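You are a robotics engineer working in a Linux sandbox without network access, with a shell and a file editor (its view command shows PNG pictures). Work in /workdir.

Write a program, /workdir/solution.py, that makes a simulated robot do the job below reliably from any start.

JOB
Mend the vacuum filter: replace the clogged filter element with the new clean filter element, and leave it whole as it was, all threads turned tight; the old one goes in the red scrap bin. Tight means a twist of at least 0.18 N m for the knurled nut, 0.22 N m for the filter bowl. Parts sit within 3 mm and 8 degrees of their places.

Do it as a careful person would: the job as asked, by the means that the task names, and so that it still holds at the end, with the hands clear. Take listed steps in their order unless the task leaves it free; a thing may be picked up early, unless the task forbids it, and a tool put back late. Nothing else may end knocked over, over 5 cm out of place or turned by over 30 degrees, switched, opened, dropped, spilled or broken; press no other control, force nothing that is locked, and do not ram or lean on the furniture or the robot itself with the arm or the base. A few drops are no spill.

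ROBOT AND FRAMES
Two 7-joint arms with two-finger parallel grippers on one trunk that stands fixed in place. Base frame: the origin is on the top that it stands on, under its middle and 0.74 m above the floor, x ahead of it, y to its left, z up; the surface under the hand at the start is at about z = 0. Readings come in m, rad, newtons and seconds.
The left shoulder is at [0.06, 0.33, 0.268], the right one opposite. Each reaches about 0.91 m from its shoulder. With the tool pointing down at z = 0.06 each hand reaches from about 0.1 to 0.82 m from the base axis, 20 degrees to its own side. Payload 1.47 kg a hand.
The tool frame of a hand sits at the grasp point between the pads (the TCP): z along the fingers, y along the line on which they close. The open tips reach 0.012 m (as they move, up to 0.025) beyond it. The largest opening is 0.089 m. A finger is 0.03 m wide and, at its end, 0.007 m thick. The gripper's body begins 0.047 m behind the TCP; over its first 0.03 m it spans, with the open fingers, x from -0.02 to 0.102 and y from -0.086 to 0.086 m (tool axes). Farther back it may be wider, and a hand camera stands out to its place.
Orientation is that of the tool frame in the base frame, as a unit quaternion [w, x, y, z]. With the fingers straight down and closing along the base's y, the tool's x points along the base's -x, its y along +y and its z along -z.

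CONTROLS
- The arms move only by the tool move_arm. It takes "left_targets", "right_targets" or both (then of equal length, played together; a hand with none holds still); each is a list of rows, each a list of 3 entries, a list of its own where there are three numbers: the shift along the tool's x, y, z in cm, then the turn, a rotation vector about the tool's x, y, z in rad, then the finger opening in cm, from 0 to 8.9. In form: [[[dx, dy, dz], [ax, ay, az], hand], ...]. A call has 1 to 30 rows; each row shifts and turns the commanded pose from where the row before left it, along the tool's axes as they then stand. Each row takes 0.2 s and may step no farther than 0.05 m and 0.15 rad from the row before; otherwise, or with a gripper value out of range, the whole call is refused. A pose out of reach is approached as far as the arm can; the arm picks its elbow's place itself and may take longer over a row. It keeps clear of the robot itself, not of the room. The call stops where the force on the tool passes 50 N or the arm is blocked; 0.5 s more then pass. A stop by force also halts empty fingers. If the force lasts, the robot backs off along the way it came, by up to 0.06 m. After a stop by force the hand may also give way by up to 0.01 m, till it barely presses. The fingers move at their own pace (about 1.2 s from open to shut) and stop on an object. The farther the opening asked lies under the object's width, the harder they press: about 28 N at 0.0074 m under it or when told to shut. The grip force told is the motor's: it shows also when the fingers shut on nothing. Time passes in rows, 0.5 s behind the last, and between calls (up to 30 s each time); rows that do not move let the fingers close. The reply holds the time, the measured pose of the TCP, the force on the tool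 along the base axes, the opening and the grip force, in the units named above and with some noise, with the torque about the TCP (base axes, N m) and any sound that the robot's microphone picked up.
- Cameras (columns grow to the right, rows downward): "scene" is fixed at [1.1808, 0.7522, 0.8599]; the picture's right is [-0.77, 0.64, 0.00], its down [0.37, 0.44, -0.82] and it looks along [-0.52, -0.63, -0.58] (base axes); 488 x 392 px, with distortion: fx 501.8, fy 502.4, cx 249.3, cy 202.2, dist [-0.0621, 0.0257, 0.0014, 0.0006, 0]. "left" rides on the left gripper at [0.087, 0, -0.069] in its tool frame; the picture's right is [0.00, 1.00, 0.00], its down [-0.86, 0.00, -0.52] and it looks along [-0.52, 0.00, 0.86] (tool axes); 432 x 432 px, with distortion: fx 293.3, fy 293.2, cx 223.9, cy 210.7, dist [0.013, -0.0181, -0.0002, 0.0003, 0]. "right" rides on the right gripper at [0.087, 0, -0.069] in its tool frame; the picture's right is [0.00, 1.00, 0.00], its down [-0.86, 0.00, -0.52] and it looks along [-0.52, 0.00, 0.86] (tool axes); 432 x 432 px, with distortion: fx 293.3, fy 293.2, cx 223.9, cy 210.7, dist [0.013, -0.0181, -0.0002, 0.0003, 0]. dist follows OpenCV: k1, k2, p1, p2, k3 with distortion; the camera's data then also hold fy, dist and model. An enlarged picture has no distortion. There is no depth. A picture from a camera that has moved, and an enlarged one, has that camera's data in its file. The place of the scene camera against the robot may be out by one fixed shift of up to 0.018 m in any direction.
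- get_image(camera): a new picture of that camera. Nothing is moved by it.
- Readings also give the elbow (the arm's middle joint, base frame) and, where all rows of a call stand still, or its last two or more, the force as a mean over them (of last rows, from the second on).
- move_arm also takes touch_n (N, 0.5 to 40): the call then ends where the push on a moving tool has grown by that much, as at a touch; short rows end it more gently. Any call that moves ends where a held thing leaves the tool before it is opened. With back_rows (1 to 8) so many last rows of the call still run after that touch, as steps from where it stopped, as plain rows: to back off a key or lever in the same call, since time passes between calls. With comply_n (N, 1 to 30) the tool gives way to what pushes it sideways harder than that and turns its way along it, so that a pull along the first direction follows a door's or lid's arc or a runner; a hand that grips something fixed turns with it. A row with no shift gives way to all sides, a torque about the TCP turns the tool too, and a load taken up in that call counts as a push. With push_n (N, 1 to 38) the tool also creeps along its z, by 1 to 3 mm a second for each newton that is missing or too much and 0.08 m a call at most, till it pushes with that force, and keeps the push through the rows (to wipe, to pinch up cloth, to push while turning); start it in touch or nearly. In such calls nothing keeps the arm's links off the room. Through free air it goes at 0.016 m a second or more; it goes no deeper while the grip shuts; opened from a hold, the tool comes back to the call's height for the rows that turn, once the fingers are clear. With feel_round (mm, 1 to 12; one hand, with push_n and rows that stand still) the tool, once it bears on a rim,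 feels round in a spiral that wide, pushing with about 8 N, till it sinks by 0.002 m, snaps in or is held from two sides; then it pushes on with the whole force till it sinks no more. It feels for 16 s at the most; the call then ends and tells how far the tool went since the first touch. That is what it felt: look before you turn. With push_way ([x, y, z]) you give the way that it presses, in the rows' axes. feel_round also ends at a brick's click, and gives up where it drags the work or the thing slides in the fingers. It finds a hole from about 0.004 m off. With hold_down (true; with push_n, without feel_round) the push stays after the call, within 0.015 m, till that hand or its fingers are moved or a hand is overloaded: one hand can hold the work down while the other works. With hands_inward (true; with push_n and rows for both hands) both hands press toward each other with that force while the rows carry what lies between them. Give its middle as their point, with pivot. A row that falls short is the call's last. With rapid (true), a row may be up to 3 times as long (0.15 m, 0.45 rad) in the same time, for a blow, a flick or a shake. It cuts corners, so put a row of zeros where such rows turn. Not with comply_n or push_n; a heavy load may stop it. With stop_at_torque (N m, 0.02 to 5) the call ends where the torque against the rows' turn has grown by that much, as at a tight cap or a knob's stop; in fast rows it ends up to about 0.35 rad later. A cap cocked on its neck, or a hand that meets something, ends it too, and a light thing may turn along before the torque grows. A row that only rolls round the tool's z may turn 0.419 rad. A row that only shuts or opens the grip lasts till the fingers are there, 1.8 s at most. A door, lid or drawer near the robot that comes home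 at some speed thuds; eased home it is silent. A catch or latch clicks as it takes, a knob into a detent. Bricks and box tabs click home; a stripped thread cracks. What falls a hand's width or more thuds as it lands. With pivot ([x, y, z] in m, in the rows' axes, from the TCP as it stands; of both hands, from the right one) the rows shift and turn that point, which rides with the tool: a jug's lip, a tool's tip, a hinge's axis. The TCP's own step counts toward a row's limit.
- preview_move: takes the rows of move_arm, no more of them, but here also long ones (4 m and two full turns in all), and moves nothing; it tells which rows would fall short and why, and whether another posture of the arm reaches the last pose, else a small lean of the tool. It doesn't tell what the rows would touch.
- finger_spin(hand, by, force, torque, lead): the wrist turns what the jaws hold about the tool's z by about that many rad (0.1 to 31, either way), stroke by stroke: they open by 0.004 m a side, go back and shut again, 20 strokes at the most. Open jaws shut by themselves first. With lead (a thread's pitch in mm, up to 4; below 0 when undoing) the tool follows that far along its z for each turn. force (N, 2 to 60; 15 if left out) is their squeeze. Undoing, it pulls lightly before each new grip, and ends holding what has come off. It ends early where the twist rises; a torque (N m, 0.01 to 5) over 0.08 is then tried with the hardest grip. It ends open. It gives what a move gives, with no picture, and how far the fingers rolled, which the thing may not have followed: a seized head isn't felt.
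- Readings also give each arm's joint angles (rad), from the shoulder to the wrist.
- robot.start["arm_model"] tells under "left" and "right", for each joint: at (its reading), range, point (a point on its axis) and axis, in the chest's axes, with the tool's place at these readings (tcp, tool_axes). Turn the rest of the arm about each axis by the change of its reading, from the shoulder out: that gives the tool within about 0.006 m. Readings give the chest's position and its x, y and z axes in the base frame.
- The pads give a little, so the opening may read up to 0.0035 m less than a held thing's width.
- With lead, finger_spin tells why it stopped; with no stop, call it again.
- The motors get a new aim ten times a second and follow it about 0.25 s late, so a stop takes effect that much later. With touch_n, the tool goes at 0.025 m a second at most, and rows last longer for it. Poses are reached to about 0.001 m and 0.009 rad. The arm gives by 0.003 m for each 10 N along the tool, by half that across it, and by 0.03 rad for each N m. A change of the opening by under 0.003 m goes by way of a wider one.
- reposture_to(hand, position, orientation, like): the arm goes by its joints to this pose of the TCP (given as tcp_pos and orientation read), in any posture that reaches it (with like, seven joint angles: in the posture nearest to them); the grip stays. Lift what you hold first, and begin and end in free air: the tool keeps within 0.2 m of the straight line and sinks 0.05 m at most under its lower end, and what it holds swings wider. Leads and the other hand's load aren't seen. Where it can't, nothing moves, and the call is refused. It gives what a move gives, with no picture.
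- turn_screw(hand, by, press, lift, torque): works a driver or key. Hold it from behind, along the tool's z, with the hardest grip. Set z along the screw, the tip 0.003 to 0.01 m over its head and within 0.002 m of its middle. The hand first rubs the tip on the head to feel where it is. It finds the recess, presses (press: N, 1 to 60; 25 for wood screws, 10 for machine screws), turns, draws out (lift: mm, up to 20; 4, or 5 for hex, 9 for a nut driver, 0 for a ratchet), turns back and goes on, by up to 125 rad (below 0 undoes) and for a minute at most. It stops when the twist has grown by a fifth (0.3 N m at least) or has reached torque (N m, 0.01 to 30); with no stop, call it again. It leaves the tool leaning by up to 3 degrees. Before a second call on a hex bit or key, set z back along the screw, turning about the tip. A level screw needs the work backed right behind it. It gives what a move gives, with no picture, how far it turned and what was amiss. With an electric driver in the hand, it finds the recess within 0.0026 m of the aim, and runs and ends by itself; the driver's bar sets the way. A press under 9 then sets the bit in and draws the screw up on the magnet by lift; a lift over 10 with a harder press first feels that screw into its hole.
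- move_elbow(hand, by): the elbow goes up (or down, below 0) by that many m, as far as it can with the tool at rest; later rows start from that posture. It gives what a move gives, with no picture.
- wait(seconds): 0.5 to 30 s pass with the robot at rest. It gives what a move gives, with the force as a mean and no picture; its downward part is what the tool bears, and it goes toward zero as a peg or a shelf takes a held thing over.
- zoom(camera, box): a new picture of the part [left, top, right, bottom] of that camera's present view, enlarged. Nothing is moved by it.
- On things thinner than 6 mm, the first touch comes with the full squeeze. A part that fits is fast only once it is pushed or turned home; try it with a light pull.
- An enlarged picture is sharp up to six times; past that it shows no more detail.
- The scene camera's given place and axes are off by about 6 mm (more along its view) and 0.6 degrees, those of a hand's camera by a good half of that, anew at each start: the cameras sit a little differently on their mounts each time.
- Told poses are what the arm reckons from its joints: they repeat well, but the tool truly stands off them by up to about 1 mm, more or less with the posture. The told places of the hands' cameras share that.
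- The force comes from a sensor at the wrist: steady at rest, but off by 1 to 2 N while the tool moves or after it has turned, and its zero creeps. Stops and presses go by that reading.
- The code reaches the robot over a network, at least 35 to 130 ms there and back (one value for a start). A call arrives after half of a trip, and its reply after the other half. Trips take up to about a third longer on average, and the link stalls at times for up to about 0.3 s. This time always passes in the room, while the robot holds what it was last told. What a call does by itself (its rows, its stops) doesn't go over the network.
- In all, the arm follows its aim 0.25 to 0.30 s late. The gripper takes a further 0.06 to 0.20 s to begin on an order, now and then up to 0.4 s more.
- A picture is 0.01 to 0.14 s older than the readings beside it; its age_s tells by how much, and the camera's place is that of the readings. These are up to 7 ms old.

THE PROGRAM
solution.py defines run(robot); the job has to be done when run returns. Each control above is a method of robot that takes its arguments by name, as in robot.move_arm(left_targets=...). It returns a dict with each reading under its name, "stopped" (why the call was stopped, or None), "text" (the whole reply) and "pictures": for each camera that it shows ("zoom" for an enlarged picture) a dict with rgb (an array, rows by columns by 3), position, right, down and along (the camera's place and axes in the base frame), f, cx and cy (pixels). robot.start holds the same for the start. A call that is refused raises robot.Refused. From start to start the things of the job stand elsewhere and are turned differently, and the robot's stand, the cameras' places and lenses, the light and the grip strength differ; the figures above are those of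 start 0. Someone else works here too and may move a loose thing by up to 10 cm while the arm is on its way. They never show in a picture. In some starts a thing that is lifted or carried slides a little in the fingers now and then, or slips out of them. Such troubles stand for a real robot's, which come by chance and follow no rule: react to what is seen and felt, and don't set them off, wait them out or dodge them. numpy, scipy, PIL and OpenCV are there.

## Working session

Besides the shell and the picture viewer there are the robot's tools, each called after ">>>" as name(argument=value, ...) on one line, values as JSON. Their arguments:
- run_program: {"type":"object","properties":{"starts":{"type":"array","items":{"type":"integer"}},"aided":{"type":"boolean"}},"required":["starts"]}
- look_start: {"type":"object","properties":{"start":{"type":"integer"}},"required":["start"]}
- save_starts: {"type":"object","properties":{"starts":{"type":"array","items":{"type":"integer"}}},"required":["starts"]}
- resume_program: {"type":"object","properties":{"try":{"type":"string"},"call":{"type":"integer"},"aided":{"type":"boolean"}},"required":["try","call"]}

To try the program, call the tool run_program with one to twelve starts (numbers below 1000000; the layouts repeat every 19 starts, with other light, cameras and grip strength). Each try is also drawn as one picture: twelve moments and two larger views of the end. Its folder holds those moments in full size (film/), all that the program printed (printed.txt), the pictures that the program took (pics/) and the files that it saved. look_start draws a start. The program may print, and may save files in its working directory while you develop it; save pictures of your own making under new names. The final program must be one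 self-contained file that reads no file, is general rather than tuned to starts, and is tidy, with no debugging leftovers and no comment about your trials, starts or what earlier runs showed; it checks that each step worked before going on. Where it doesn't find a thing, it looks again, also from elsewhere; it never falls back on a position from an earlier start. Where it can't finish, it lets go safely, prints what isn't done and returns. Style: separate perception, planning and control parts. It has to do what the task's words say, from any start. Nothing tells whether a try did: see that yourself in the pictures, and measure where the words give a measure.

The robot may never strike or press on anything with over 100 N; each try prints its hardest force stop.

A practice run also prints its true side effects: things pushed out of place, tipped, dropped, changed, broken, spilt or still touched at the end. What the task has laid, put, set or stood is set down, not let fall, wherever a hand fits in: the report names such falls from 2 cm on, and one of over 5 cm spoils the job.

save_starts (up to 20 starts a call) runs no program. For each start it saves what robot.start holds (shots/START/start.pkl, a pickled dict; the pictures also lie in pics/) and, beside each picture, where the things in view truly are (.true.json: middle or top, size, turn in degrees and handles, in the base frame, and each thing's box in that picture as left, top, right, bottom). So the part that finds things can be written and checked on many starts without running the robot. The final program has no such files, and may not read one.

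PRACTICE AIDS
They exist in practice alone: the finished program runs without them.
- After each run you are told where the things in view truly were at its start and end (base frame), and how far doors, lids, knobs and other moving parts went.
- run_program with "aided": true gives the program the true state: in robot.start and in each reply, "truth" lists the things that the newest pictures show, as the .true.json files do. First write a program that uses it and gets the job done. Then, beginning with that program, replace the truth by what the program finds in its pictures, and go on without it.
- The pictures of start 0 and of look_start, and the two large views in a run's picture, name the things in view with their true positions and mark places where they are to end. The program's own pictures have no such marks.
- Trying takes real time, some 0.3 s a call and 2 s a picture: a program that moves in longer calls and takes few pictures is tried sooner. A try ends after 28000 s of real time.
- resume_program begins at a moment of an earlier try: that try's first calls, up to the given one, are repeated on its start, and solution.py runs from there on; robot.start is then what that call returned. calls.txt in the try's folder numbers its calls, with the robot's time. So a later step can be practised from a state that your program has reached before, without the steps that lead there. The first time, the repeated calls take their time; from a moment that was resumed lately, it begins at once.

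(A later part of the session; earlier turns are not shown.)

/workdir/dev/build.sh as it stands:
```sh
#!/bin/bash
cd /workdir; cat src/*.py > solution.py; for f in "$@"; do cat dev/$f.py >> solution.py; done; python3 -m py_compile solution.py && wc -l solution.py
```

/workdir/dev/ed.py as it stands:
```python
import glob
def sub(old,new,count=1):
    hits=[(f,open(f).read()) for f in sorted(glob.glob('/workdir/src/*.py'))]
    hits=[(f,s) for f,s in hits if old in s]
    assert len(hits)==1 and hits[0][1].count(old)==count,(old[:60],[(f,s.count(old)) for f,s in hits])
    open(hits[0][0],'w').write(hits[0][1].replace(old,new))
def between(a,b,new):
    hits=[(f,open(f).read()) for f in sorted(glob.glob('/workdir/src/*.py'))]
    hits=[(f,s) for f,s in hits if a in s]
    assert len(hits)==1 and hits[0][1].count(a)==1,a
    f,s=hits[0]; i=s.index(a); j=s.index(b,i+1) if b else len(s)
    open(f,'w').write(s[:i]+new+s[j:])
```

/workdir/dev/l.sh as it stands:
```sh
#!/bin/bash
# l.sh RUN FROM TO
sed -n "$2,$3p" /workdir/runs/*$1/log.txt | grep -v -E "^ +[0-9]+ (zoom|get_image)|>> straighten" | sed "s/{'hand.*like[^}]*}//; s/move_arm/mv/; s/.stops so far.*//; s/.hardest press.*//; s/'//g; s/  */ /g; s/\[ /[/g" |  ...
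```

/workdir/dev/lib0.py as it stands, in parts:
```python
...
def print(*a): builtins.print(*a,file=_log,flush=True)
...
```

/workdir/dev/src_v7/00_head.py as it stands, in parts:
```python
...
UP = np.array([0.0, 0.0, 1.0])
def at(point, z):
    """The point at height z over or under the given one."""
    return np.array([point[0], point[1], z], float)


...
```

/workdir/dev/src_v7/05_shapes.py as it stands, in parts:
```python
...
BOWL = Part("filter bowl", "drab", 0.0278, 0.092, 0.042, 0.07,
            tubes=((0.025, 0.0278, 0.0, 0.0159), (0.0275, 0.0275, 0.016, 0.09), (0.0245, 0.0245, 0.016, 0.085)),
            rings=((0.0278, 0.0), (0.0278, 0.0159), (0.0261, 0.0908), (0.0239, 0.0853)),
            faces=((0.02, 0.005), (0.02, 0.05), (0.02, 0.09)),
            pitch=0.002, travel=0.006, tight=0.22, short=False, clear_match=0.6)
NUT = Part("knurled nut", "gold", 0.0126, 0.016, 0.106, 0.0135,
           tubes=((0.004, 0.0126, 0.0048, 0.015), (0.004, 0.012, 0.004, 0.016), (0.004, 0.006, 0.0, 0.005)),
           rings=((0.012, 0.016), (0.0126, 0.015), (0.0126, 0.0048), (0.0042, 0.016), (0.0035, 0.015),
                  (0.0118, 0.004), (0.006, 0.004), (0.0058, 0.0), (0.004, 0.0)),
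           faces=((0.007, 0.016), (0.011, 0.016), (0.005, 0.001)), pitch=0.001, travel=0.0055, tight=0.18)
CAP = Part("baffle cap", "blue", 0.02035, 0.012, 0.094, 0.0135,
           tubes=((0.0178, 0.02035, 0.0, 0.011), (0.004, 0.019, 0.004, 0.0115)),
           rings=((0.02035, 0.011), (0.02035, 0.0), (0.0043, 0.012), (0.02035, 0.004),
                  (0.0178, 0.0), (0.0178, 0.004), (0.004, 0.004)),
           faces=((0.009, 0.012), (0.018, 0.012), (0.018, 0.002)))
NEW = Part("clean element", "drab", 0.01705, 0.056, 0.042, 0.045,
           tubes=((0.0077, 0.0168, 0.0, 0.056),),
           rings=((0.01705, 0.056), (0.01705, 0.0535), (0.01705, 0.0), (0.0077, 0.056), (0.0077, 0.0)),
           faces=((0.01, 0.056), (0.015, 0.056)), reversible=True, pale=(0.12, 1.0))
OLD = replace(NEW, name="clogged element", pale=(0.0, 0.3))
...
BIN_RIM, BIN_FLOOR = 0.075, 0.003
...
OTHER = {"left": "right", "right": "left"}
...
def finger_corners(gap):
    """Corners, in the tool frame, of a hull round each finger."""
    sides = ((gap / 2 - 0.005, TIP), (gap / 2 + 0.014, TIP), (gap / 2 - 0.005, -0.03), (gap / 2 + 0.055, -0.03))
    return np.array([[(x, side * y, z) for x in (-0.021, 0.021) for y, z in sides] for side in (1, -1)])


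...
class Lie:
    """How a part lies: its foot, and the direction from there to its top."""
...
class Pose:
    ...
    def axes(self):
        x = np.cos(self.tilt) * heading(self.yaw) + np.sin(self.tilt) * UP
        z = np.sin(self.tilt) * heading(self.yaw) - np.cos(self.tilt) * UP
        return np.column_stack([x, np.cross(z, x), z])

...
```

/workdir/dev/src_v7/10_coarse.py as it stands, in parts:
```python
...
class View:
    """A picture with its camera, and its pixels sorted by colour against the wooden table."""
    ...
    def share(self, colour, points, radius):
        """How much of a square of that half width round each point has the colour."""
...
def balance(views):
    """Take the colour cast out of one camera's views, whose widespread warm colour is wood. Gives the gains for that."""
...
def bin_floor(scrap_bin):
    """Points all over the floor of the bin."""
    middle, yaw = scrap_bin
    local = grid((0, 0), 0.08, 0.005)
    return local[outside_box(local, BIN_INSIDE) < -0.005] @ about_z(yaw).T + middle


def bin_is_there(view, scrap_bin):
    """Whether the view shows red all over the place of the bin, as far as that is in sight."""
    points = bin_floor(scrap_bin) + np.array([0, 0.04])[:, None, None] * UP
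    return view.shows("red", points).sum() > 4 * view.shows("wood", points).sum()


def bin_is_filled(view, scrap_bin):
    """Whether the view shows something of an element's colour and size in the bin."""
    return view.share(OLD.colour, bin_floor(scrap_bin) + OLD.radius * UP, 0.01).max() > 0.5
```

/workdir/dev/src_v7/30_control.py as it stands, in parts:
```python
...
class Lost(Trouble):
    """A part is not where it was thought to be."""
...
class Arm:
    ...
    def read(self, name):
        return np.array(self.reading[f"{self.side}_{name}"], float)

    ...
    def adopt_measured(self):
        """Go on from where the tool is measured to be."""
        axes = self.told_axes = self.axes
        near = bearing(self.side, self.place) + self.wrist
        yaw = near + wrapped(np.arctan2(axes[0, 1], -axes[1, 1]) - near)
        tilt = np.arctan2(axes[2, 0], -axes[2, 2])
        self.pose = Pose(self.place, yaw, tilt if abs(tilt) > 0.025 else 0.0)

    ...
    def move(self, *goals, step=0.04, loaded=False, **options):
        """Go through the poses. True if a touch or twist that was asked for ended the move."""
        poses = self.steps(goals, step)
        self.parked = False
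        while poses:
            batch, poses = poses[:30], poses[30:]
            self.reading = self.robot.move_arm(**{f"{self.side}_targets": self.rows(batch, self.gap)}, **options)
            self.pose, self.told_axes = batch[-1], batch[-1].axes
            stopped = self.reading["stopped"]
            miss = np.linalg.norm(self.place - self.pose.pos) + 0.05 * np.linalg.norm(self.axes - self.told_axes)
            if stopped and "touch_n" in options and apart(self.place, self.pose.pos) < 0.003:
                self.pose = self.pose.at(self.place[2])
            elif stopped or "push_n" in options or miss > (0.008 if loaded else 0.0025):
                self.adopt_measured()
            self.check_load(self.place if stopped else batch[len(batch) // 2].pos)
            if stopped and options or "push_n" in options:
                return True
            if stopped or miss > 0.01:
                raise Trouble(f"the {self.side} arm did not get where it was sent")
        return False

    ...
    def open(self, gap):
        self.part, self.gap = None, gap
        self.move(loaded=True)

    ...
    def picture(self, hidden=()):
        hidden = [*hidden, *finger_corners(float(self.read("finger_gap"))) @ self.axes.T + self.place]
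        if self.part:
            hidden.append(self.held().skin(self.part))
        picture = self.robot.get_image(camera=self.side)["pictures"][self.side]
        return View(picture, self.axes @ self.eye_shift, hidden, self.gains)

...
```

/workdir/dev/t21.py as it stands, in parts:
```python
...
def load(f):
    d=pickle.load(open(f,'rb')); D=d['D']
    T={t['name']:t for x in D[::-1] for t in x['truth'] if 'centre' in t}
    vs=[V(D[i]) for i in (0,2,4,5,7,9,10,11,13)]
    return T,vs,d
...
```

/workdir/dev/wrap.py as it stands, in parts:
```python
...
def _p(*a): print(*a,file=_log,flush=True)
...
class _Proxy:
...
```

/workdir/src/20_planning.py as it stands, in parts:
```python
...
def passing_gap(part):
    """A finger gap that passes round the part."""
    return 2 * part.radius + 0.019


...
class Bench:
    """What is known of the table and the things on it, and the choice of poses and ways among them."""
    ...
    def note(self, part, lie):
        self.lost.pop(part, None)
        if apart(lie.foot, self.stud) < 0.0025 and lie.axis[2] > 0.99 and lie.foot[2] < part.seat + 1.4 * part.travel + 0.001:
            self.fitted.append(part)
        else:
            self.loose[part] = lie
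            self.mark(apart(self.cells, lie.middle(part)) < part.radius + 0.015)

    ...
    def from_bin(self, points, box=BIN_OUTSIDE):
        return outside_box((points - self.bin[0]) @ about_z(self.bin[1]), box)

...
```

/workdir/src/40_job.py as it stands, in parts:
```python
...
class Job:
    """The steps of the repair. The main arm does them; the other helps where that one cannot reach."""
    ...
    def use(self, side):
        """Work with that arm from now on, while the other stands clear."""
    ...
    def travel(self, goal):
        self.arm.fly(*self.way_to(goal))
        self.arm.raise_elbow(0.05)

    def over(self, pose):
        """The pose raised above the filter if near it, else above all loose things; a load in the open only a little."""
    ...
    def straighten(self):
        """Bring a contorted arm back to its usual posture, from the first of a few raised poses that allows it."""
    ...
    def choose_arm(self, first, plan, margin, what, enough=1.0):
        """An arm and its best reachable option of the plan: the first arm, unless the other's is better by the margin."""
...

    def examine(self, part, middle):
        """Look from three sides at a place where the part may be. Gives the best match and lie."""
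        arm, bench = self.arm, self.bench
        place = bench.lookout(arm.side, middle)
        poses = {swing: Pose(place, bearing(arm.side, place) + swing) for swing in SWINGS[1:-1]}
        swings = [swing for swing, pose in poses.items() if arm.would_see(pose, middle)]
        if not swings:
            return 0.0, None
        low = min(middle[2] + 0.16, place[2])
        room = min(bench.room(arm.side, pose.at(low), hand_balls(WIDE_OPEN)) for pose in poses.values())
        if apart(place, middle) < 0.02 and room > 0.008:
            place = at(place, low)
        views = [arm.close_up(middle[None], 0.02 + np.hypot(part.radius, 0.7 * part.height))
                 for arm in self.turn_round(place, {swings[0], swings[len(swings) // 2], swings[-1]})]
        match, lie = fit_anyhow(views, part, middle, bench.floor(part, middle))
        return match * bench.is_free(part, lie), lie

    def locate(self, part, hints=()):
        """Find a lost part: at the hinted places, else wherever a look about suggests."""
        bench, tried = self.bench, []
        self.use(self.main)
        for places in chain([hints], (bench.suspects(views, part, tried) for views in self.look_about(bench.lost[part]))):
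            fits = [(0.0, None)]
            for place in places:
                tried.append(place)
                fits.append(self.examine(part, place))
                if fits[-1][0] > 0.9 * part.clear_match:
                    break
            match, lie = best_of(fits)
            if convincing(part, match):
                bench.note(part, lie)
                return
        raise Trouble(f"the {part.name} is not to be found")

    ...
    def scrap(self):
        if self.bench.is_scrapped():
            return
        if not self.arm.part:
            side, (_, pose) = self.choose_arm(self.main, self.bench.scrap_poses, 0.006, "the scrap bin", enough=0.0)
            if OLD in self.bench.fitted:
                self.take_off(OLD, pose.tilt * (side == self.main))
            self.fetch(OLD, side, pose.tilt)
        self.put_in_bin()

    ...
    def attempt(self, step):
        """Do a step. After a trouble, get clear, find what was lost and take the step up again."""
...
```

```bash
cd /workdir; for d in runs/0[3-5]*; do s=${d##*start}; if [ -f $d/log.txt ] && [[ $s =~ ^[0-9]+$ ]]; then l=$((s%19)); grep -A12 ">> put_in_bin" $d/log.txt | grep -A1 ">> set_down" | tr '\n' ' ' | sed "s/  */ /g; s/'//g; s/q \[.*el//; s/move_arm//; s/{touch_n: 3}//" | cut -c1-175 | sed "s|^|$l ${d##*/} |" ; echo; fi; done | grep -v '^$' | sort -n | awk '$1==18 || $1==7 || $1==0 || $1==1 || $1==13 || $1==16 || $1==6'; cat runs/052_start360/printed.txt | head -3; python3 - <<'E'
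import pickle
f=open('/workdir/runs/052_start360/rec.pkl','rb')
while True:
    n,name,k,r=pickle.load(f)
    if n in(164,167,168): print(n,r['text'][:1200].split('right_tcp')[0],r['text'][-500:])
    if n>168: break
E
```

```text
0 030_start209 >> set_down [Pose[699.7 69.6 61. ],-0.36,0.00,0.0441] 
0 035_start228 >> set_down [Pose[702.3 71.5 60.9],-0.16,0.00,0.0441] 161 275.2 l  21  [702.5 71.9 60.5] F [0.2, -0.1, 0.4] Tz 0.0 gap 0.0337 22.6  -0.01 {stopped: 21 (left hand): touch} 
0 037_start247 >> set_down [Pose[701.5 75.7 61.5],-0.36,0.00,0.0441] 163 284.7 l  30  [702. 75.2 61.9] F [0.1, -0.3, 0.8] Tz 0.0 gap 0.0331 27.6  -0.02 {stopped: 26 (left hand): touch} 
0 037_start266 >> set_down [Pose[693.7 73.7 60.8],-0.36,0.00,0.0441] 163 283.6 l  30  [694. 73.1 60.3] F [-0.1, 0.0, 0.7] Tz 0.0 gap 0.0333 28.0  -0.02 {stopped: 27 (left hand): touch} 
0 039_start304 >> set_down [Pose[703.1 71.9 61.7],-0.16,0.00,0.0441] 162 286.3 l  30  [703.9 72. 60.2] F [0.2, 0.1, 0.8] Tz 0.01 gap 0.0328 27.3  -0.01 {stopped: 26 (left hand): touch} 
0 049_start323 >> set_down [Pose[703.8 69.6 61. ],-0.16,0.00,0.0441] 225 470.3 l  30  [704. 69.7 57.8] F [0.0, 0.1, 0.7] Tz 0.0 gap 0.0328 22.4  -0.02 {stopped: 28 (left hand): touch} 
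1 035_start229 >> set_down [Pose[724.3 -11.2 61.1],0.13,0.25,0.0441] 164 285.8 l  21  [725.4 -11.4 61.4] F [-0.2, 0.0, 1.1] Tz 0.0 gap 0.0332 27.9  -0.03 {stopped: 21 (left hand): touch} 
1 038_start286 >> set_down [Pose[725.1 -20.8 61. ],0.13,0.25,0.0441] 165 285.7 l  30  [725.5 -21.5 60.6] F [-0.3, 0.2, 0.5] Tz -0.01 gap 0.0333 22.3  -0.03 {stopped: 27 (left hand): touch} 
1 046_start5093 >> set_down [Pose[728.9 -11.5 67.2],-2.86,-0.25,0.0441] 163 283.6 l  30  [729.2 -11.7 60.2] F [0.3, 0.2, 0.9] Tz 0.0 gap 0.0333 27.4  -0.03 {stopped: 26 (left hand): touch} 
1 049_start324 >> set_down [Pose[722.1 -9.3 60.9],0.13,0.25,0.0441] 167 288.6 l  30  [721.6 -9.7 61.5] F [-0.1, 0.1, 0.9] Tz 0.0 gap 0.0332 22.7  -0.02 {stopped: 27 (left hand): touch} 
6 030_start215 >> set_down [Pose[795.3 26.2 59.6],0.43,0.50,0.0441] 209 347.0 r  22  [795.6 26.5 59.3] F [0.3, -0.1, 0.9] Tz 0.01 gap 0.0335 23.4  0.01 {stopped: 22 (right hand): touch} 
6 035_start234 >> set_down [Pose[785.7 22.4 60.3],0.39,0.50,0.0441] 163 280.3 l  21  [786. 22.7 60.4] F [0.0, -0.2, 0.3] Tz 0.0 gap 0.0335 22.8  -0.04 {stopped: 21 (left hand): touch} 
6 036_start253 >> set_down [Pose[796.3 30.3 59.5],0.44,0.50,0.0441] 210 381.4 r  21  [796.7 30.3 59.5] F [0.0, -0.1, 0.9] Tz 0.0 gap 0.0338 25.0  -0.01 {stopped: 21 (right hand): touch, hard
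6 037_start253 >> set_down [Pose[808.8 4.3 66.3],0.43,0.50,0.0441] 200 366.9 r  30  [809.5 5. 59.3] F [0.3, 0.1, 0.6] Tz -0.01 gap 0.0338 24.6  -0.02 {stopped: 28 (right hand): touch} 
6 039_start291 >> set_down [Pose[814.1 -6.2 59.8],0.42,0.50,0.0441] 203 355.0 r  30  [814.4 -7. 60. ] F [0.2, 0.2, 1.6] Tz -0.01 gap 0.0328 22.6  -0.02 {stopped: 28 (right hand): touch} 
7 032_start216 >> set_down [Pose[ 29.5 207.8 59.9],-1.32,-0.45,0.0441] 219 400.4 l  22  [ 29.9 207.8 60.3] F [0.1, 0.1, 0.9] Tz 0.01 gap 0.0336 24.1  -0.05 {stopped: 22 (left hand): touch} 
7 034_start216 >> set_down [Pose[ 29.5 207.8 60.4],-1.32,-0.45,0.0441] 354 686.5 l  21  [ 29.2 207.4 60.7] F [0.1, 0.5, 1.5] Tz 0.0 gap 0.0331 23.9  -0.05 {stopped: 21 (left hand): touch} 
7 035_start235 >> set_down [Pose[ 29. 202.3 59.8],-1.31,-0.45,0.0441] 265 459.6 l  21  [ 29.9 201.5 59.9] F [-0.1, 0.8, 1.2] Tz 0.01 gap 0.0333 23.8  -0.06 {stopped: 21 (left hand): touch} 
7 036_start254 >> set_down [Pose[ 21.7 200.8 60.2],-1.29,-0.45,0.0441] 202 377.2 l  21  [ 21.5 200.5 60.7] F [-0.2, 0.2, 1.3] Tz 0.0 gap 0.0336 24.3  -0.02 {stopped: 21 (left hand): touch} 
7 037_start273 >> set_down [Pose[ 27.4 202. 59.7],-1.32,-0.45,0.0441] 207 379.6 l  30  [ 27.2 203. 59.6] F [0.2, 0.1, 0.4] Tz 0.01 gap 0.0336 23.8  -0.06 {stopped: 26 (left hand): touch} 
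7 039_start292 >> set_down [Pose[ 31.1 207.8 60.7],-1.31,-0.45,0.0441] 237 449.7 l  30  [ 31.3 207.1 60.3] F [0.2, 0.0, 0.5] Tz 0.01 gap 0.034 25.1  -0.08 {stopped: 26 (left hand): touch} 
7 046_start5080 >> set_down [Pose[ 29.1 196.4 59.1],-1.29,-0.45,0.0441] 206 378.7 l  30  [ 28.9 196.5 59.2] F [-0.4, 0.4, 0.2] Tz 0.0 gap 0.0336 25.0  0.06 {stopped: 25 (left hand): touch} 
7 047_start311 >> set_down [Pose[ 28.3 195.8 62.9],-1.90,-0.33,0.0441] 343 660.3 l  30  [ 28.8 195.9 71.6] F [0.1, 0.0, 0.8] Tz 0.0 gap 0.0332 22.5  -0.04 {stopped: 23 (left hand): touch} 
7 049_start330 >> set_down [Pose[ 29. 200.4 60.2],-1.30,-0.45,0.0441] 207 371.7 l  30  [ 29.1 199.7 59.8] F [-0.1, 0.5, 0.4] Tz -0.01 gap 0.0335 23.7  -0.07 {stopped: 26 (left hand): touch} 
13 032_start222 >> set_down [Pose[738.3 48.8 60.6],-2.77,-0.25,0.0441] 
13 036_start241 >> set_down [Pose[738.9 86.2 60.6],1.86,-0.25,0.0441] 164 284.8 l  21  [739.1 86. 60.5] F [0.1, -0.1, 0.8] Tz 0.0 gap 0.0341 23.1  -0.01 {stopped: 21 (left hand): touch} 
13 038_start279 >> set_down [Pose[752.2 51.2 60.4],0.23,0.25,0.0441] 164 286.6 l  30  [752.3 50.7 61.2] F [-0.3, -0.1, 0.5] Tz 0.01 gap 0.0333 27.5  -0.03 {stopped: 27 (left hand): touch} 
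13 039_start298 >> set_down [Pose[748.6 46.8 60.4],0.23,0.26,0.0441] 166 274.8 l  30  [748.8 46.4 61.1] F [-0.2, -0.1, 0.9] Tz 0.01 gap 0.0332 28.0  -0.04 {stopped: 27 (left hand): touch} 
13 049_start336 >> set_down [Pose[750.7 45.3 61.1],0.23,0.25,0.0441] 164 286.8 l  30  [750. 45.5 61.9] F [0.4, 0.0, 0.7] Tz 0.0 gap 0.0331 23.4  -0.03 {stopped: 27 (left hand): touch} 
16 032_start225 >> set_down [Pose[757.9 65.1 61.1],0.26,0.25,0.0441] 172 276.7 l  21  [758.7 65.4 61.5] F [0.2, 0.0, 0.6] Tz 0.0 gap 0.034 24.4  -0.03 {stopped: 21 (left hand): touch} 
16 036_start244 >> set_down [Pose[755.9 61.1 61.1],0.25,0.25,0.0441] 162 275.0 l  21  [756. 61.5 60.1] F [0.1, 0.0, 0.4] Tz 0.0 gap 0.0328 27.3  -0.03 {stopped: 21 (left hand): touch} 
16 038_start282 >> set_down [Pose[760.9 54.8 60.7],0.24,0.25,0.0441] 164 288.9 l  30  [761.7 54.9 61.4] F [0.0, 0.0, 0.9] Tz 0.0 gap 0.0333 27.2  -0.03 {stopped: 26 (left hand): touch} 
16 046_start5051 >> set_down [Pose[740.4 50.8 60.5],-2.77,-0.25,0.0441] 164 281.1 l  30  [740.8 50.2 60.1] F [-0.1, 0.4, 0.7] Tz -0.01 gap 0.0332 27.3  -0.05 {stopped: 27 (left hand): touch} 
16 046_start5108 >> set_down [Pose[756.2 59.2 59.9],0.25,0.25,0.0441] 164 274.6 l  30  [756.5 58.6 60.1] F [0.1, 0.3, 0.9] Tz -0.01 gap 0.0333 22.3  -0.03 {stopped: 27 (left hand): touch} 
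18 032_start227 >> set_down [Pose[858.3 41.9 72. ],-0.33,0.70,0.0441] 
18 036_start246 >> set_down [Pose[860.1 57.7 71.6],-0.32,0.70,0.0441] 164 283.1 l  21  [860.6 58. 58.6] F [0.1, 0.3, 0.4] Tz -0.01 gap 0.0332 22.8  -0.0 {stopped: 21 (left hand): touch} 
18 037_start265 >> set_down [Pose[865.8 51.9 72.1],-0.33,0.70,0.0441] 164 289.5 l  30  [866.1 51.9 60.4] F [0.4, -0.2, 0.9] Tz 0.01 gap 0.0336 22.9  -0.01 {stopped: 26 (left hand): touch} 
18 039_start303 >> set_down [Pose[855.3 58. 72.4],-0.32,0.70,0.0441] 164 292.6 l  30  [856.1 58.1 60.1] F [0.2, 0.0, 1.1] Tz -0.02 gap 0.0336 24.5  -0.01 {stopped: 26 (left hand): touch} 
18 046_start5034 >> set_down [Pose[860.2 53.7 71.5],-0.33,0.70,0.0441] 165 286.5 l  30  [860.5 53.2 58.7] F [0.2, 0.2, 0.9] Tz -0.01 gap 0.0329 22.1  -0.01 {stopped: 26 (left hand): touch} 
18 052_start360 >> set_down [Pose[858.3 57.7 71.6],-0.32,0.70,0.0441] 167 288.8 l  30  [858.6 57.4 75. ] F [0.2, 0.0, 0.0] Tz -0.01 gap 0.0244 0.2  -0.01 {stopped: 21 (left hand): touch} 
!! set_down the clogged element slipped out of the fingers
!! pick_up the clogged element is out of reach
!! pick_up the clogged element is out of reach
164 time_s: 283.4
left_tcp_pos: [0.8585, 0.0581, 0.166]
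left_orientation: [0.056, 0.928, -0.151, 0.337]
left_wrist_force: [-0.2, -0.9, -0.7]
left_torque: [0.09, -0.08, 0.11]
left_finger_gap: 0.0331
left_finger_force: 22.1
left_joint angles: [0.387, 1.059, -0.115, 0.909, 0.157, 0.482, -0.068]
left_elbow: [0.322, 0.229, 0.366]
 , 0.229, 0.366]
right_tcp_pos: [0.2619, -0.2435, 0.6299]
right_orientation: [0.0, 0.98, 0.201, 0.0]
right_wrist_force: [-0.3, -2.0, -0.7]
right_torque: [0.31, -0.08, -0.02]
right_finger_gap: 0.0888
right_finger_force: 0.1
right_joint angles: [0.396, -0.239, 0.005, 0.942, 0.002, 2.44, -0.002]
right_elbow: [0.0431, -0.3371, 0.565]
left joints allow a turn about the tool's z of: [3.316, -3.491]
chest position: [-0.0001, 0.0001, 0.2679]
chest axes: [[1.0, 0.0, 0.0], [0.0, 1.0, 0.0], [0.0, 0.0, 1.0]]
167 time_s: 288.8
left_tcp_pos: [0.8586, 0.0574, 0.075]
left_orientation: [0.056, 0.928, -0.151, 0.337]
left_wrist_force: [0.2, 0.0, 0.0]
left_torque: [0.01, 0.02, -0.01]
left_finger_gap: 0.0244
left_finger_force: 0.2
left_joint angles: [0.379, 1.213, -0.093, 0.888, 0.159, 0.346, -0.073]
left_elbow: [0.3341, 0.226, 0.321]
 08, -0.02]
right_finger_gap: 0.0888
right_finger_force: 0.1
right_joint angles: [0.394, -0.239, 0.005, 0.942, 0.002, 2.44, -0.002]
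right_elbow: [0.0431, -0.3371, 0.565]
left joints allow a turn about the tool's z of: [3.491, -3.491]
chest position: [-0.0001, 0.0001, 0.2679]
chest axes: [[1.0, 0.0, 0.0], [0.0, 1.0, 0.0], [0.0, 0.0, 1.0]]
stopped in row 21 (left hand): the force on the tool changed by as much as was asked; the commanded pose now lies on the row's line, as far along as the tool got
168 time_s: 289.9
left_tcp_pos: [0.8585, 0.0576, 0.1273]
left_orientation: [0.056, 0.928, -0.151, 0.337]
left_wrist_force: [0.1, -0.1, -0.2]
left_torque: [0.01, -0.01, 0.0]
left_finger_gap: 0.0244
left_finger_force: 0.1
left_joint angles: [0.384, 1.114, -0.101, 0.923, 0.152, 0.414, -0.068]
left_elbow: [0.327, 0.2281, 0.3512]
 2281, 0.3512]
right_tcp_pos: [0.262, -0.2435, 0.6299]
right_orientation: [0.0, 0.98, 0.201, -0.001]
right_wrist_force: [-0.2, -2.0, -0.5]
right_torque: [0.31, -0.07, -0.02]
right_finger_gap: 0.0888
right_finger_force: 0.0
right_joint angles: [0.394, -0.239, 0.005, 0.941, 0.002, 2.44, -0.002]
right_elbow: [0.0431, -0.3371, 0.565]
left joints allow a turn about the tool's z of: [3.491, -3.491]
chest position: [-0.0001, 0.0001, 0.2679]
chest axes: [[1.0, 0.0, 0.0], [0.0, 1.0, 0.0], [0.0, 0.0, 1.0]]
```

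```bash
cd /workdir; cp -r src dev/src_v8; cd dev; cat > e51.py <<'E'
from ed import *
sub('''        """Find a lost part: at the hinted places, else wherever a look about suggests."""
        bench, tried = self.bench, []
        self.use(self.main)
''','''        """Find a lost part: at the hinted places, else wherever a look about suggests."""
        bench, tried = self.bench, []
        if part is OLD and bench.from_bin(bench.lost[OLD]) < 0.05 and self.look_into_bin():
            return bench.note(OLD, Lie(at(bench.bin[0], BIN_FLOOR), UP))
        self.use(self.main)
''')
sub('''    def examine(self, part, middle):''','''    def way_into_bin(self):
        """The arm that can best put the old element in the bin, and its pose there."""
        side, (_, pose) = self.choose_arm(self.main, self.bench.scrap_poses, 0.006, "the scrap bin", enough=0.0)
        return side, pose

    def look_into_bin(self):
        """Whether the old element is in the bin, whose walls may hide it from farther off."""
        side, pose = self.way_into_bin()
        arm = self.use(side)
        arm.gap = passing_gap(OLD)
        self.travel(self.over(pose))
        view = arm.picture()
        self.straighten()
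        return bin_is_there(view, self.bench.bin) and bin_is_filled(view, self.bench.bin)

    def examine(self, part, middle):''')
sub('''            side, (_, pose) = self.choose_arm(self.main, self.bench.scrap_poses, 0.006, "the scrap bin", enough=0.0)
            if OLD in''','''            side, pose = self.way_into_bin()
            if OLD in''')
E
python3 e51.py
cat > pres.py <<'E'

def _rebuild(robot,rec,main,stud,shift):
    px=_Proxy(robot); now=px.start; f=open(f'/workdir/runs/{rec}/rec.pkl','rb'); px.start=last=_pk.load(f)[3]
    job=Job(px); views={'left':[],'right':[]}
    while True:
        n,name,k,r=_pk.load(f)
        if name=='zoom': break
        if name=='get_image':
            a=job.arms[k['camera']]; a.reading=last; views[a.side].append(View(r['pictures'][a.side],0,finger_corners(.089)@a.axes.T+a.place))
        elif isinstance(r,dict) and 'left_tcp_pos' in r: last=r
    for s,a in job.arms.items(): a.reading=now; a.adopt_measured(); a.gains=balance(views[s]); a.gap=min(float(a.read('finger_gap')),.089)
    job.arms[OTHER[main]].parked=True; job.arm=job.arms[main]; job.main=main; job.arm.eye_shift=np.array(shift)
    job.bench=Bench(views['left']+views['right'],np.array(stud)); job.bench.fitted=[]
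    return job,job.bench
def _up(x,y): return Lie(np.array([x,y,0.]),UP)
E
cat > p360a.py <<'E'
def run(robot):
    job,b=_rebuild(robot,'052_start360','left',[.5792,-.0401,0],[.0041,-.0035,-.0026])
    b.note(CAP,_up(.3695,-.0294)); b.note(NUT,_up(.5795,.1)); b.note(BOWL,_up(.4495,.08)); b.note(NEW,_up(.47,-.062))
    first=[1]
    def step():
        if first and first.pop(): raise Lost(OLD,'slipped',job.arm.place)
        job.scrap()
    try: job.attempt(step); job.attempt(partial(job.install,NEW)); print('fitted')
    except Exception: _p(_tb.format_exc()); print(_tb.format_exc()[-300:])
E
./build.sh wrap pres p360a; sed -n 165,169p ../runs/052_start360/calls.txt
```

```text
1943 solution.py
165 283.5 s get_image
166 283.7 s zoom
167 288.8 s move_arm
168 289.9 s move_arm
169 294.5 s move_arm
```

>>> resume_program(try="052_start360", call=167)

```text
start 360: the program ran to its end; ended at 330 s after 24 calls; force stops 0; side effects: none; picture: runs/053_start360/film.png
truly, at the start (base frame, m): clean filter element middle [0.47, -0.062, 0.028], turned -159.0 degrees; baffle cap middle [0.58, -0.04, 0.1], turned 180.0 degrees; knurled nut middle [0.58, -0.04, 0.114], turned 180.0 degrees; filter bowl middle [0.58, -0.04, 0.088], turned 180.0 degrees; clogged filter element middle [0.58, -0.04, 0.07], turned -180.0 degrees; red scrap bin top [0.861, 0.05, 0.003], turned 163.0 degrees; leaflet middle [0.629, -0.257, 0.133], turned -169.0 degrees
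truly, at the end (base frame, m): clean filter element middle [0.579, -0.04, 0.07], turned -154.0 degrees; baffle cap middle [0.37, -0.03, 0.006], turned 167.0 degrees; knurled nut middle [0.579, 0.101, 0.008], turned 164.0 degrees; filter bowl middle [0.45, 0.08, 0.046], turned -46.0 degrees; clogged filter element middle [0.851, 0.058, 0.035], turned 111.0 degrees; red scrap bin top [0.859, 0.051, 0.003], turned 163.0 degrees; leaflet middle [0.629, -0.257, 0.133], turned -169.0 degrees; red scrap bin middle [0.863, 0.064, 0.038], turned 163.0 degrees
fitted
```

```bash
cd /workdir/dev; grep filled ../runs/053_start360/log.txt; cat > pbin.py <<'E'
def run(robot):
    job=Job(_Proxy(robot))
    try:
        job.attempt(job.survey); job.bench.lost.clear()
        side,pose=job.way_into_bin(); r=job.look_into_bin()
        job.travel(job.over(pose)); v=job.arm.picture()
        print(r,bin_is_there(v,job.bench.bin),v.share(OLD.colour, bin_floor(job.bench.bin) + OLD.radius * UP, 0.01).max())
    except Exception: _p(_tb.format_exc()); print(_tb.format_exc()[-300:])
E
./build.sh wrap pbin; ls ../runs | grep ^046; grep -h "= filled" ../runs/0[34]*/log.txt | awk '{print $3}' | sort -n | head -5
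```

```text
  = filled 1.0
1927 solution.py
046_start294
046_start5008
046_start5018
046_start5021
046_start5034
046_start5044
046_start5046
046_start5051
046_start5076
046_start5080
046_start5093
046_start5108
1.0
1.0
1.0
1.0
1.0
```

>>> run_program(starts=[294,5093,5080,5051,5034,291,336,323])

```text
start 294: the program ran to its end; ended at 69 s after 42 calls; force stops 0; side effects: none; picture: runs/054_start294/film.png
truly, at the start (base frame, m): clean filter element middle [0.12, -0.118, 0.028], turned 5.0 degrees; baffle cap middle [0.226, -0.042, 0.1], turned -135.0 degrees; knurled nut middle [0.226, -0.042, 0.114], turned -135.0 degrees; filter bowl middle [0.226, -0.042, 0.088], turned -135.0 degrees; clogged filter element middle [0.226, -0.042, 0.07], turned -135.0 degrees; red scrap bin top [0.353, 0.044, 0.003], turned -174.0 degrees; red scrap bin middle [0.351, 0.057, 0.038], turned -174.0 degrees; leaflet middle [0.393, -0.265, 0.133], turned -143.0 degrees
truly, at the end (base frame, m): clean filter element middle [0.12, -0.118, 0.028], turned 5.0 degrees; baffle cap middle [0.226, -0.042, 0.1], turned -135.0 degrees; knurled nut middle [0.226, -0.042, 0.114], turned -135.0 degrees; filter bowl middle [0.226, -0.042, 0.088], turned -135.0 degrees; clogged filter element middle [0.226, -0.042, 0.07], turned -135.0 degrees; red scrap bin top [0.353, 0.044, 0.003], turned -174.0 degrees; red scrap bin middle [0.351, 0.057, 0.038], turned -174.0 degrees; leaflet middle [0.393, -0.265, 0.133], turned -143.0 degrees
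False True 0.05739795918367347

start 5093: the program ran to its end; ended at 67 s after 41 calls; force stops 0; side effects: none; picture: runs/054_start5093/film.png
truly, at the start (base frame, m): clean filter element middle [0.527, 0.042, 0.028], turned -81.0 degrees; baffle cap middle [0.58, -0.04, 0.1], turned 180.0 degrees; knurled nut middle [0.58, -0.04, 0.114], turned 180.0 degrees; filter bowl middle [0.58, -0.04, 0.088], turned 180.0 degrees; clogged filter element middle [0.58, -0.04, 0.07], turned -180.0 degrees; red scrap bin top [0.726, -0.014, 0.003], turned -163.0 degrees; leaflet middle [0.691, -0.272, 0.133], turned -162.0 degrees
truly, at the end (base frame, m): clean filter element middle [0.527, 0.042, 0.028], turned -81.0 degrees; baffle cap middle [0.58, -0.04, 0.1], turned 180.0 degrees; knurled nut middle [0.58, -0.04, 0.114], turned 180.0 degrees; filter bowl middle [0.58, -0.04, 0.088], turned 180.0 degrees; clogged filter element middle [0.58, -0.04, 0.07], turned -180.0 degrees; red scrap bin top [0.726, -0.014, 0.003], turned -163.0 degrees; red scrap bin middle [0.722, -0.002, 0.038], turned -163.0 degrees; leaflet middle [0.691, -0.272, 0.133], turned -162.0 degrees
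False True 0.1032258064516129

start 5080: the program ran to its end; ended at 110 s after 56 calls; force stops 0; side effects: none; picture: runs/054_start5080/film.png
truly, at the start (base frame, m): clean filter element middle [0.031, -0.082, 0.028], turned 27.0 degrees; baffle cap middle [0.14, 0.08, 0.1], turned -90.0 degrees; knurled nut middle [0.14, 0.08, 0.114], turned -90.0 degrees; filter bowl middle [0.14, 0.08, 0.088], turned -90.0 degrees; clogged filter element middle [0.14, 0.08, 0.07], turned -90.0 degrees; red scrap bin top [0.021, 0.201, 0.003], turned -82.0 degrees; leaflet middle [0.39, 0.2, 0.133], turned -96.0 degrees
truly, at the end (base frame, m): clean filter element middle [0.031, -0.082, 0.028], turned 27.0 degrees; baffle cap middle [0.14, 0.08, 0.1], turned -90.0 degrees; knurled nut middle [0.14, 0.08, 0.114], turned -90.0 degrees; filter bowl middle [0.14, 0.08, 0.088], turned -90.0 degrees; clogged filter element middle [0.14, 0.08, 0.07], turned -90.0 degrees; red scrap bin top [0.021, 0.201, 0.003], turned -82.0 degrees; red scrap bin middle [0.008, 0.199, 0.038], turned -82.0 degrees; leaflet middle [0.39, 0.2, 0.133], turned -96.0 degrees
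False True 0.1545679012345679

start 5051: the program ran to its end; ended at 69 s after 42 calls; force stops 0; side effects: none; picture: runs/054_start5051/film.png
truly, at the start (base frame, m): clean filter element middle [0.481, -0.087, 0.028], turned 172.0 degrees; baffle cap middle [0.58, -0.04, 0.1], turned 180.0 degrees; knurled nut middle [0.58, -0.04, 0.114], turned 180.0 degrees; filter bowl middle [0.58, -0.04, 0.088], turned 180.0 degrees; clogged filter element middle [0.58, -0.04, 0.07], turned -180.0 degrees; red scrap bin top [0.751, 0.065, 0.003], turned -159.0 degrees; leaflet middle [0.636, -0.286, 0.133], turned -164.0 degrees
truly, at the end (base frame, m): baffle cap middle [0.58, -0.04, 0.1], turned 180.0 degrees; knurled nut middle [0.58, -0.04, 0.114], turned 180.0 degrees; filter bowl middle [0.58, -0.04, 0.088], turned 180.0 degrees; clogged filter element middle [0.58, -0.04, 0.07], turned -180.0 degrees; red scrap bin top [0.751, 0.065, 0.003], turned -159.0 degrees; red scrap bin middle [0.746, 0.077, 0.038], turned -159.0 degrees; leaflet middle [0.636, -0.286, 0.133], turned -164.0 degrees
False True 0.07142857142857142

start 5034: the program ran to its end; ended at 70 s after 41 calls; force stops 0; side effects: none; picture: runs/054_start5034/film.png
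truly, at the start (base frame, m): clean filter element middle [0.47, -0.062, 0.028], turned -159.0 degrees; baffle cap middle [0.58, -0.04, 0.1], turned 180.0 degrees; knurled nut middle [0.58, -0.04, 0.114], turned 180.0 degrees; filter bowl middle [0.58, -0.04, 0.088], turned 180.0 degrees; clogged filter element middle [0.58, -0.04, 0.07], turned -180.0 degrees; red scrap bin top [0.861, 0.05, 0.003], turned 163.0 degrees; leaflet middle [0.629, -0.257, 0.133], turned -169.0 degrees
truly, at the end (base frame, m): baffle cap middle [0.58, -0.04, 0.1], turned 180.0 degrees; knurled nut middle [0.58, -0.04, 0.114], turned 180.0 degrees; filter bowl middle [0.58, -0.04, 0.088], turned 180.0 degrees; clogged filter element middle [0.58, -0.04, 0.07], turned -180.0 degrees; red scrap bin top [0.861, 0.05, 0.003], turned 163.0 degrees; red scrap bin middle [0.865, 0.063, 0.038], turned 163.0 degrees; leaflet middle [0.629, -0.257, 0.133], turned -169.0 degrees
False True 0.003826530612244898

start 291: the program ran to its end; ended at 92 s after 50 calls; force stops 0; side effects: none; picture: runs/054_start291/film.png
truly, at the start (base frame, m): clean filter element middle [0.441, 0.005, 0.028], turned 81.0 degrees; baffle cap middle [0.58, -0.04, 0.1], turned 180.0 degrees; knurled nut middle [0.58, -0.04, 0.114], turned 180.0 degrees; filter bowl middle [0.58, -0.04, 0.088], turned 180.0 degrees; clogged filter element middle [0.58, -0.04, 0.07], turned -180.0 degrees; red scrap bin top [0.809, -0.001, 0.003], turned -149.0 degrees; leaflet middle [0.703, -0.243, 0.133], turned 171.0 degrees
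truly, at the end (base frame, m): clean filter element middle [0.441, 0.005, 0.028], turned 81.0 degrees; baffle cap middle [0.58, -0.04, 0.1], turned 180.0 degrees; knurled nut middle [0.58, -0.04, 0.114], turned 180.0 degrees; filter bowl middle [0.58, -0.04, 0.088], turned 180.0 degrees; clogged filter element middle [0.58, -0.04, 0.07], turned -180.0 degrees; red scrap bin top [0.809, -0.001, 0.003], turned -149.0 degrees; red scrap bin middle [0.803, 0.01, 0.038], turned -149.0 degrees; leaflet middle [0.703, -0.243, 0.133], turned 171.0 degrees
False True 0.0

start 336: the program ran to its end; ended at 71 s after 41 calls; force stops 0; side effects: none; picture: runs/054_start336/film.png
truly, at the start (base frame, m): clean filter element middle [0.471, -0.062, 0.028], turned -112.0 degrees; baffle cap middle [0.58, -0.04, 0.1], turned 180.0 degrees; knurled nut middle [0.58, -0.04, 0.114], turned 180.0 degrees; filter bowl middle [0.58, -0.04, 0.088], turned 180.0 degrees; clogged filter element middle [0.58, -0.04, 0.07], turned -180.0 degrees; red scrap bin top [0.749, 0.053, 0.003], turned -159.0 degrees; leaflet middle [0.538, -0.303, 0.133], turned -174.0 degrees
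truly, at the end (base frame, m): clean filter element middle [0.471, -0.062, 0.028], turned -112.0 degrees; baffle cap middle [0.58, -0.04, 0.1], turned 180.0 degrees; knurled nut middle [0.58, -0.04, 0.114], turned 180.0 degrees; filter bowl middle [0.58, -0.04, 0.088], turned 180.0 degrees; clogged filter element middle [0.58, -0.04, 0.07], turned -180.0 degrees; red scrap bin top [0.749, 0.053, 0.003], turned -159.0 degrees; red scrap bin middle [0.744, 0.066, 0.038], turned -159.0 degrees; leaflet middle [0.538, -0.303, 0.133], turned -174.0 degrees
False True 0.0

start 323: the program ran to its end; ended at 71 s after 40 calls; force stops 0; side effects: none; picture: runs/054_start323/film.png
truly, at the start (base frame, m): clean filter element middle [0.459, -0.031, 0.028], turned 105.0 degrees; baffle cap middle [0.58, -0.04, 0.1], turned 180.0 degrees; knurled nut middle [0.58, -0.04, 0.114], turned 180.0 degrees; filter bowl middle [0.58, -0.04, 0.088], turned 180.0 degrees; clogged filter element middle [0.58, -0.04, 0.07], turned -180.0 degrees; red scrap bin top [0.705, 0.075, 0.003], turned 162.0 degrees; leaflet middle [0.621, -0.278, 0.133], turned -173.0 degrees
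truly, at the end (base frame, m): clean filter element middle [0.459, -0.031, 0.028], turned 105.0 degrees; baffle cap middle [0.58, -0.04, 0.1], turned 180.0 degrees; knurled nut middle [0.58, -0.04, 0.114], turned 180.0 degrees; filter bowl middle [0.58, -0.04, 0.088], turned 180.0 degrees; clogged filter element middle [0.58, -0.04, 0.07], turned -180.0 degrees; red scrap bin top [0.705, 0.075, 0.003], turned 162.0 degrees; red scrap bin middle [0.709, 0.088, 0.038], turned 162.0 degrees; leaflet middle [0.621, -0.278, 0.133], turned -173.0 degrees
False True 0.04042806183115339
```

```bash
cd /workdir/dev; sed -n 222,250p ../runs/051_start360/calls.txt | tr '\n' ';'; cat > p360b.py <<'E'
def run(robot):
    job,b=_rebuild(robot,'052_start360','left',[.5792,-.0401,0],[.0041,-.0035,-.0026])
    b.note(CAP,_up(.58,.11)); b.note(NUT,_up(.68,.075)); b.note(BOWL,_up(.4495,.08)); b.note(NEW,_up(.47,-.062))
    first=[1]
    def step():
        if first and first.pop(): raise Lost(OLD,'slipped',np.array([.7,-.05,.1]))
        job.scrap()
    try: job.attempt(step); print('scrapped')
    except Exception: _p(_tb.format_exc()); print(_tb.format_exc()[-300:])
E
./build.sh wrap pres p360b
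```

```text
222 375.7 s move_arm;223 375.8 s zoom;224 380.8 s reposture_to;225 381.0 s zoom;226 382.5 s reposture_to;227 382.6 s zoom;228 385.2 s move_arm;229 385.3 s zoom;230 390.6 s reposture_to;231 390.8 s zoom;232 392.0 s reposture_to;233 392.1 s zoom;234 394.7 s zoom;235 395.9 s reposture_to;236 396.1 s zoom;237 401.4 s reposture_to;238 401.5 s zoom;239 408.2 s move_arm;240 408.3 s zoom;241 413.6 s reposture_to;242 413.8 s zoom;243 414.7 s preview_move;244 414.9 s preview_move;245 415.2 s preview_move;246 415.3 s preview_move;247 415.5 s preview_move;248 415.8 s preview_move;249 416.0 s preview_move;250 416.4 s preview_move;1943 solution.py
```

>>> resume_program(try="051_start360", call=242, aided=true)

```text
start 360: the program ran to its end; ended at 613 s after 222 calls; force stops 0; side effects: none; picture: runs/055_start360/film.png
truly, at the start (base frame, m): clean filter element middle [0.47, -0.062, 0.028], turned -159.0 degrees; baffle cap middle [0.58, -0.04, 0.1], turned 180.0 degrees; knurled nut middle [0.58, -0.04, 0.114], turned 180.0 degrees; filter bowl middle [0.58, -0.04, 0.088], turned 180.0 degrees; clogged filter element middle [0.58, -0.04, 0.07], turned -180.0 degrees; red scrap bin top [0.861, 0.05, 0.003], turned 163.0 degrees; leaflet middle [0.629, -0.257, 0.133], turned -169.0 degrees
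truly, at the end (base frame, m): clean filter element middle [0.47, -0.062, 0.028], turned -159.0 degrees; baffle cap middle [0.58, 0.11, 0.006], turned -167.0 degrees; knurled nut middle [0.681, 0.075, 0.013], turned -34.0 degrees; filter bowl middle [0.45, 0.08, 0.046], turned -42.0 degrees; clogged filter element middle [0.77, -0.117, 0.017], turned 93.0 degrees; red scrap bin top [0.863, 0.05, 0.003], turned 164.0 degrees; leaflet middle [0.63, -0.262, 0.133], turned -170.0 degrees; red scrap bin middle [0.866, 0.062, 0.038], turned 164.0 degrees
!! pick_up the fingers do not get round the clogged element
!! pick_up the fingers do not get round the clogged element
!! pick_up the fingers do not get round the clogged element
!! pick_up the clogged element is out of reach
!! pick_up the fingers do not get round the clogged element
!! pick_up the clogged element is out of reach
!! pick_up the fingers do not get round the clogged element
ilt)
    ~~~~~~~~~~~~^^^^^^^^^^^^^^^^^^
  File "solution.py", line 1870, in g
    try: r=f(*a,**k)
           ~^^^^^^^^
  File "solution.py", line 1576, in pick_up
    raise Trouble(f"the fingers do not get round the {part.name}")
<run_path>.Trouble: the fingers do not get round the clogged element
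```

```bash
cd /workdir; grep -n "make_room" runs/055_start360/log.txt | head -3; W=200 dev/l.sh 055_start360 30 130 | awk '/preview/{c++; if(c>2) next} !/preview/{c=0} {print}'
```

```text
32:>> make_room [clogged element]
84:>> make_room [clogged element]
137:>> make_room [clogged element]
>> fetch [clogged element,left,0.7000]
>> pick_up [clogged element,left,0.7000]
>> make_room [clogged element]
 12 preview left hand would fall short: row 22, 23, 24, 25, 26, 27, 28 (row 22: the arm is stretched; short by 0.021 m and 0.0 rad; no clear posture reaches the last pose from here)
 13 preview left hand would fall short: row 14, 15, 16, 17, 18, 19, 20 (row 14: the arm is stretched; short by 0.021 m and 0.0 rad; no clear posture reaches the last pose from here)
 = reachable [[-0.1154,Pose[747.1 -114.7 29.9],-3.13,-0.60]] [-0.1154,Pose[747.1 -114.7 29.9],-3.13,-0.60] 0.2s
 = reachable [[-0.1154,Pose[747.1 -114.7 29.9],-3.13,-0.60]] [-0.1154,Pose[747.1 -114.7 29.9],-3.13,-0.60] 0.2s
 34 445.1 l reposture_t 0 [569.9 14.9 309.9] F [-0.1, 0.2, 0.3] Tz 0.0 gap 0.0888 0.0 q [0.4 0.5 0.2 1.2 -0.1 1.5 -2.5] el 0.01 
 35 448.9 l mv 16 [747.5 -114.8 127.9] F [0.6, 0.5, 1.6] Tz -0.04 gap 0.0529 0.1 q [0.7 1.2 -0.1 0.7 -0.4 0.8 -2.2] el -0.03 
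 = fit_near [clogged element] [0.8956,Lie[799.3 -111.8 17. ][-1. -0.02 0. ]] 0.1s
 37 450.1 l mv 1 [749. -112.9 126.3] F [-0.2, 0.1, 0.4] Tz -0.01 gap 0.0529 0.1 q [0.7 1.2 -0.1 0.7 -0.4 0.8 -2.2] el -0.03 
 38 454.4 l mv 20 {touch_n: 4} [750.4 -113.1 51.1] F [0.0, 0.0, 0.0] Tz 0.0 gap 0.0529 0.1 q [0.7 1.3 -0.1 0.7 -0.4 0.7 -2.2] el -0.03 {stopped: 18 (left hand): touch}
 T clogged filter element [0.77, -0.117, 0.017] tilt 90 yaw 93.0 [-0.004, 0.038]
 T leaflet [0.629, -0.259, 0.133] tilt 0 yaw -169.0 [0.0, 0.265]
 = fit_near [clogged element] [0.7089,Lie[797.4 -115.1 17. ][-1. -0.04 0. ]] 0.1s
!! pick_up Trouble(the fingers do not get round the clogged element)
 40 455.7 l mv 2 [750.3 -112.4 127.2] F [0.0, 0.2, -0.2] Tz -0.01 gap 0.0529 0.0 q [0.7 1.2 -0.1 0.7 -0.4 0.8 -2.2] el -0.02 
>> scrap []
>> way_into_bin []
 41 preview left hand would fall short: row 2, 3, 4, 5, 6, 7, 8, 9, 10, 11, 12, 13, 14, 15, 16, 17, 18, 19, 20, 21 (row 2: the arm is stretched; short by 0.0 m and 0.052 rad; another posture of the ar
 42 preview left hand would fall short: row 2, 3, 4, 5, 6, 7, 8, 9, 10, 11, 12, 13, 14, 15, 16, 17, 18, 19, 20 (row 2: the arm is stretched; short by 0.0 m and 0.052 rad; another posture of the arm re
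 = reachable [[0.0011,Pose[857.9 57.8 71.9],-0.32,0.70]] [-0.0141,Pose[842.5 79. 58.7],-2.92,-0.60] 2.1s
 = way_into_bin [] [left,Pose[842.5 79. 58.7],-2.92,-0.60] 2.5s
>> fetch [clogged element,left,-0.6000]
>> pick_up [clogged element,left,-0.6000]
>> make_room [clogged element]
 51 preview left hand would fall short: row 2, 3, 4, 5, 6, 7 (row 2: the arm is stretched; short by 0.004 m and 0.052 rad; no clear posture reaches the last pose from here)
 52 preview left hand would fall short: row 2, 3, 4, 5, 6, 7, 8, 9, 10, 11, 12, 13, 14, 15, 16, 17 (row 2: the arm is stretched; short by 0.001 m and 0.052 rad; no clear posture reaches the last pose 
 77 473.2 l mv 30 [390. 157.2 383.7] F [-0.1, 0.1, 0.1] Tz 0.0 gap 0.0529 0.1 q [0.5 -0.3 -0. 1.9 -0. 1.5 -2.6] el 0.0 
 78 476.9 l reposture_t 0 [390.3 157.1 383.2] F [0.1, -0.3, 0.1] Tz 0.0 gap 0.0529 0.0 q [0.5 -0.3 -0. 1.9 -0. 1.5 0. ] el 0.0 
 79 479.4 l mv 9 [254.7 227.7 629.3] F [0.4, 0.1, -0.4] Tz 0.01 gap 0.0529 0.1 q [0.5 -0.2 0. 1. 0. 2.4 -0. ] el -0.0 
 80 481.9 r mv 9 [390. -188. 403.6] F [-0.5, -1.6, -0.8] Tz -0.02 gap 0.0888 0.0 q [0.4 -0.4 0. 1.9 0. 1.6 -0. ] el 0.0 
 = reachable [[-0.1237,Pose[759.9 -116.4 34.2],0.02,0.25]] [-0.1237,Pose[759.9 -116.4 34.2],0.02,0.25] 0.0s
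 = reachable [[-0.1237,Pose[759.9 -116.4 34.2],0.02,0.25]] [-0.1237,Pose[759.9 -116.4 34.2],0.02,0.25] 0.1s
 83 488.4 r mv 26 [758.9 -116.7 126.4] F [0.2, -1.5, -0.9] Tz 0.03 gap 0.0529 0.0 q [0.3 0.9 -0. 1.2 -0.1 0.9 0.3] el 0.01 
 = fit_near [clogged element] [0.8951,Lie[799.7 -112.5 9.5][-1. -0.04 0. ]] 0.1s
 85 489.5 r mv 1 [758.8 -116.4 126.3] F [-0.2, -1.6, -0.9] Tz 0.04 gap 0.0529 0.0 q [0.3 0.9 -0. 1.2 -0.1 0.9 0.3] el 0.01 
 86 493.4 r mv 19 {touch_n: 4} [758.7 -116. 56. ] F [0.1, 0.2, 0.2] Tz 0.0 gap 0.0529 0.1 q [0.3 0.9 -0. 1.2 -0.1 0.8 0.3] el 0.01 {stopped: 16 (right hand): touch}
 = fit_near [clogged element] [0.8666,Lie[799.5 -113. 9.6][-1. -0.04 0. ]] 0.1s
!! pick_up Trouble(the fingers do not get round the clogged element)
 88 494.9 r mv 2 [759.1 -116.9 127.5] F [0.5, 0.0, 0.3] Tz 0.0 gap 0.0529 0.1 q [0.3 0.9 -0. 1.2 -0.1 0.9 0.3] el 0.01 
>> scrap []
>> way_into_bin []
 89 500.9 r mv 26 [389.3 -187.6 404.7] F [-0.7, -0.2, 0.6] Tz -0.01 gap 0.0529 0.0 q [0.3 -0.4 0.1 1.9 0. 1.6 -0. ] el 0.01 
```

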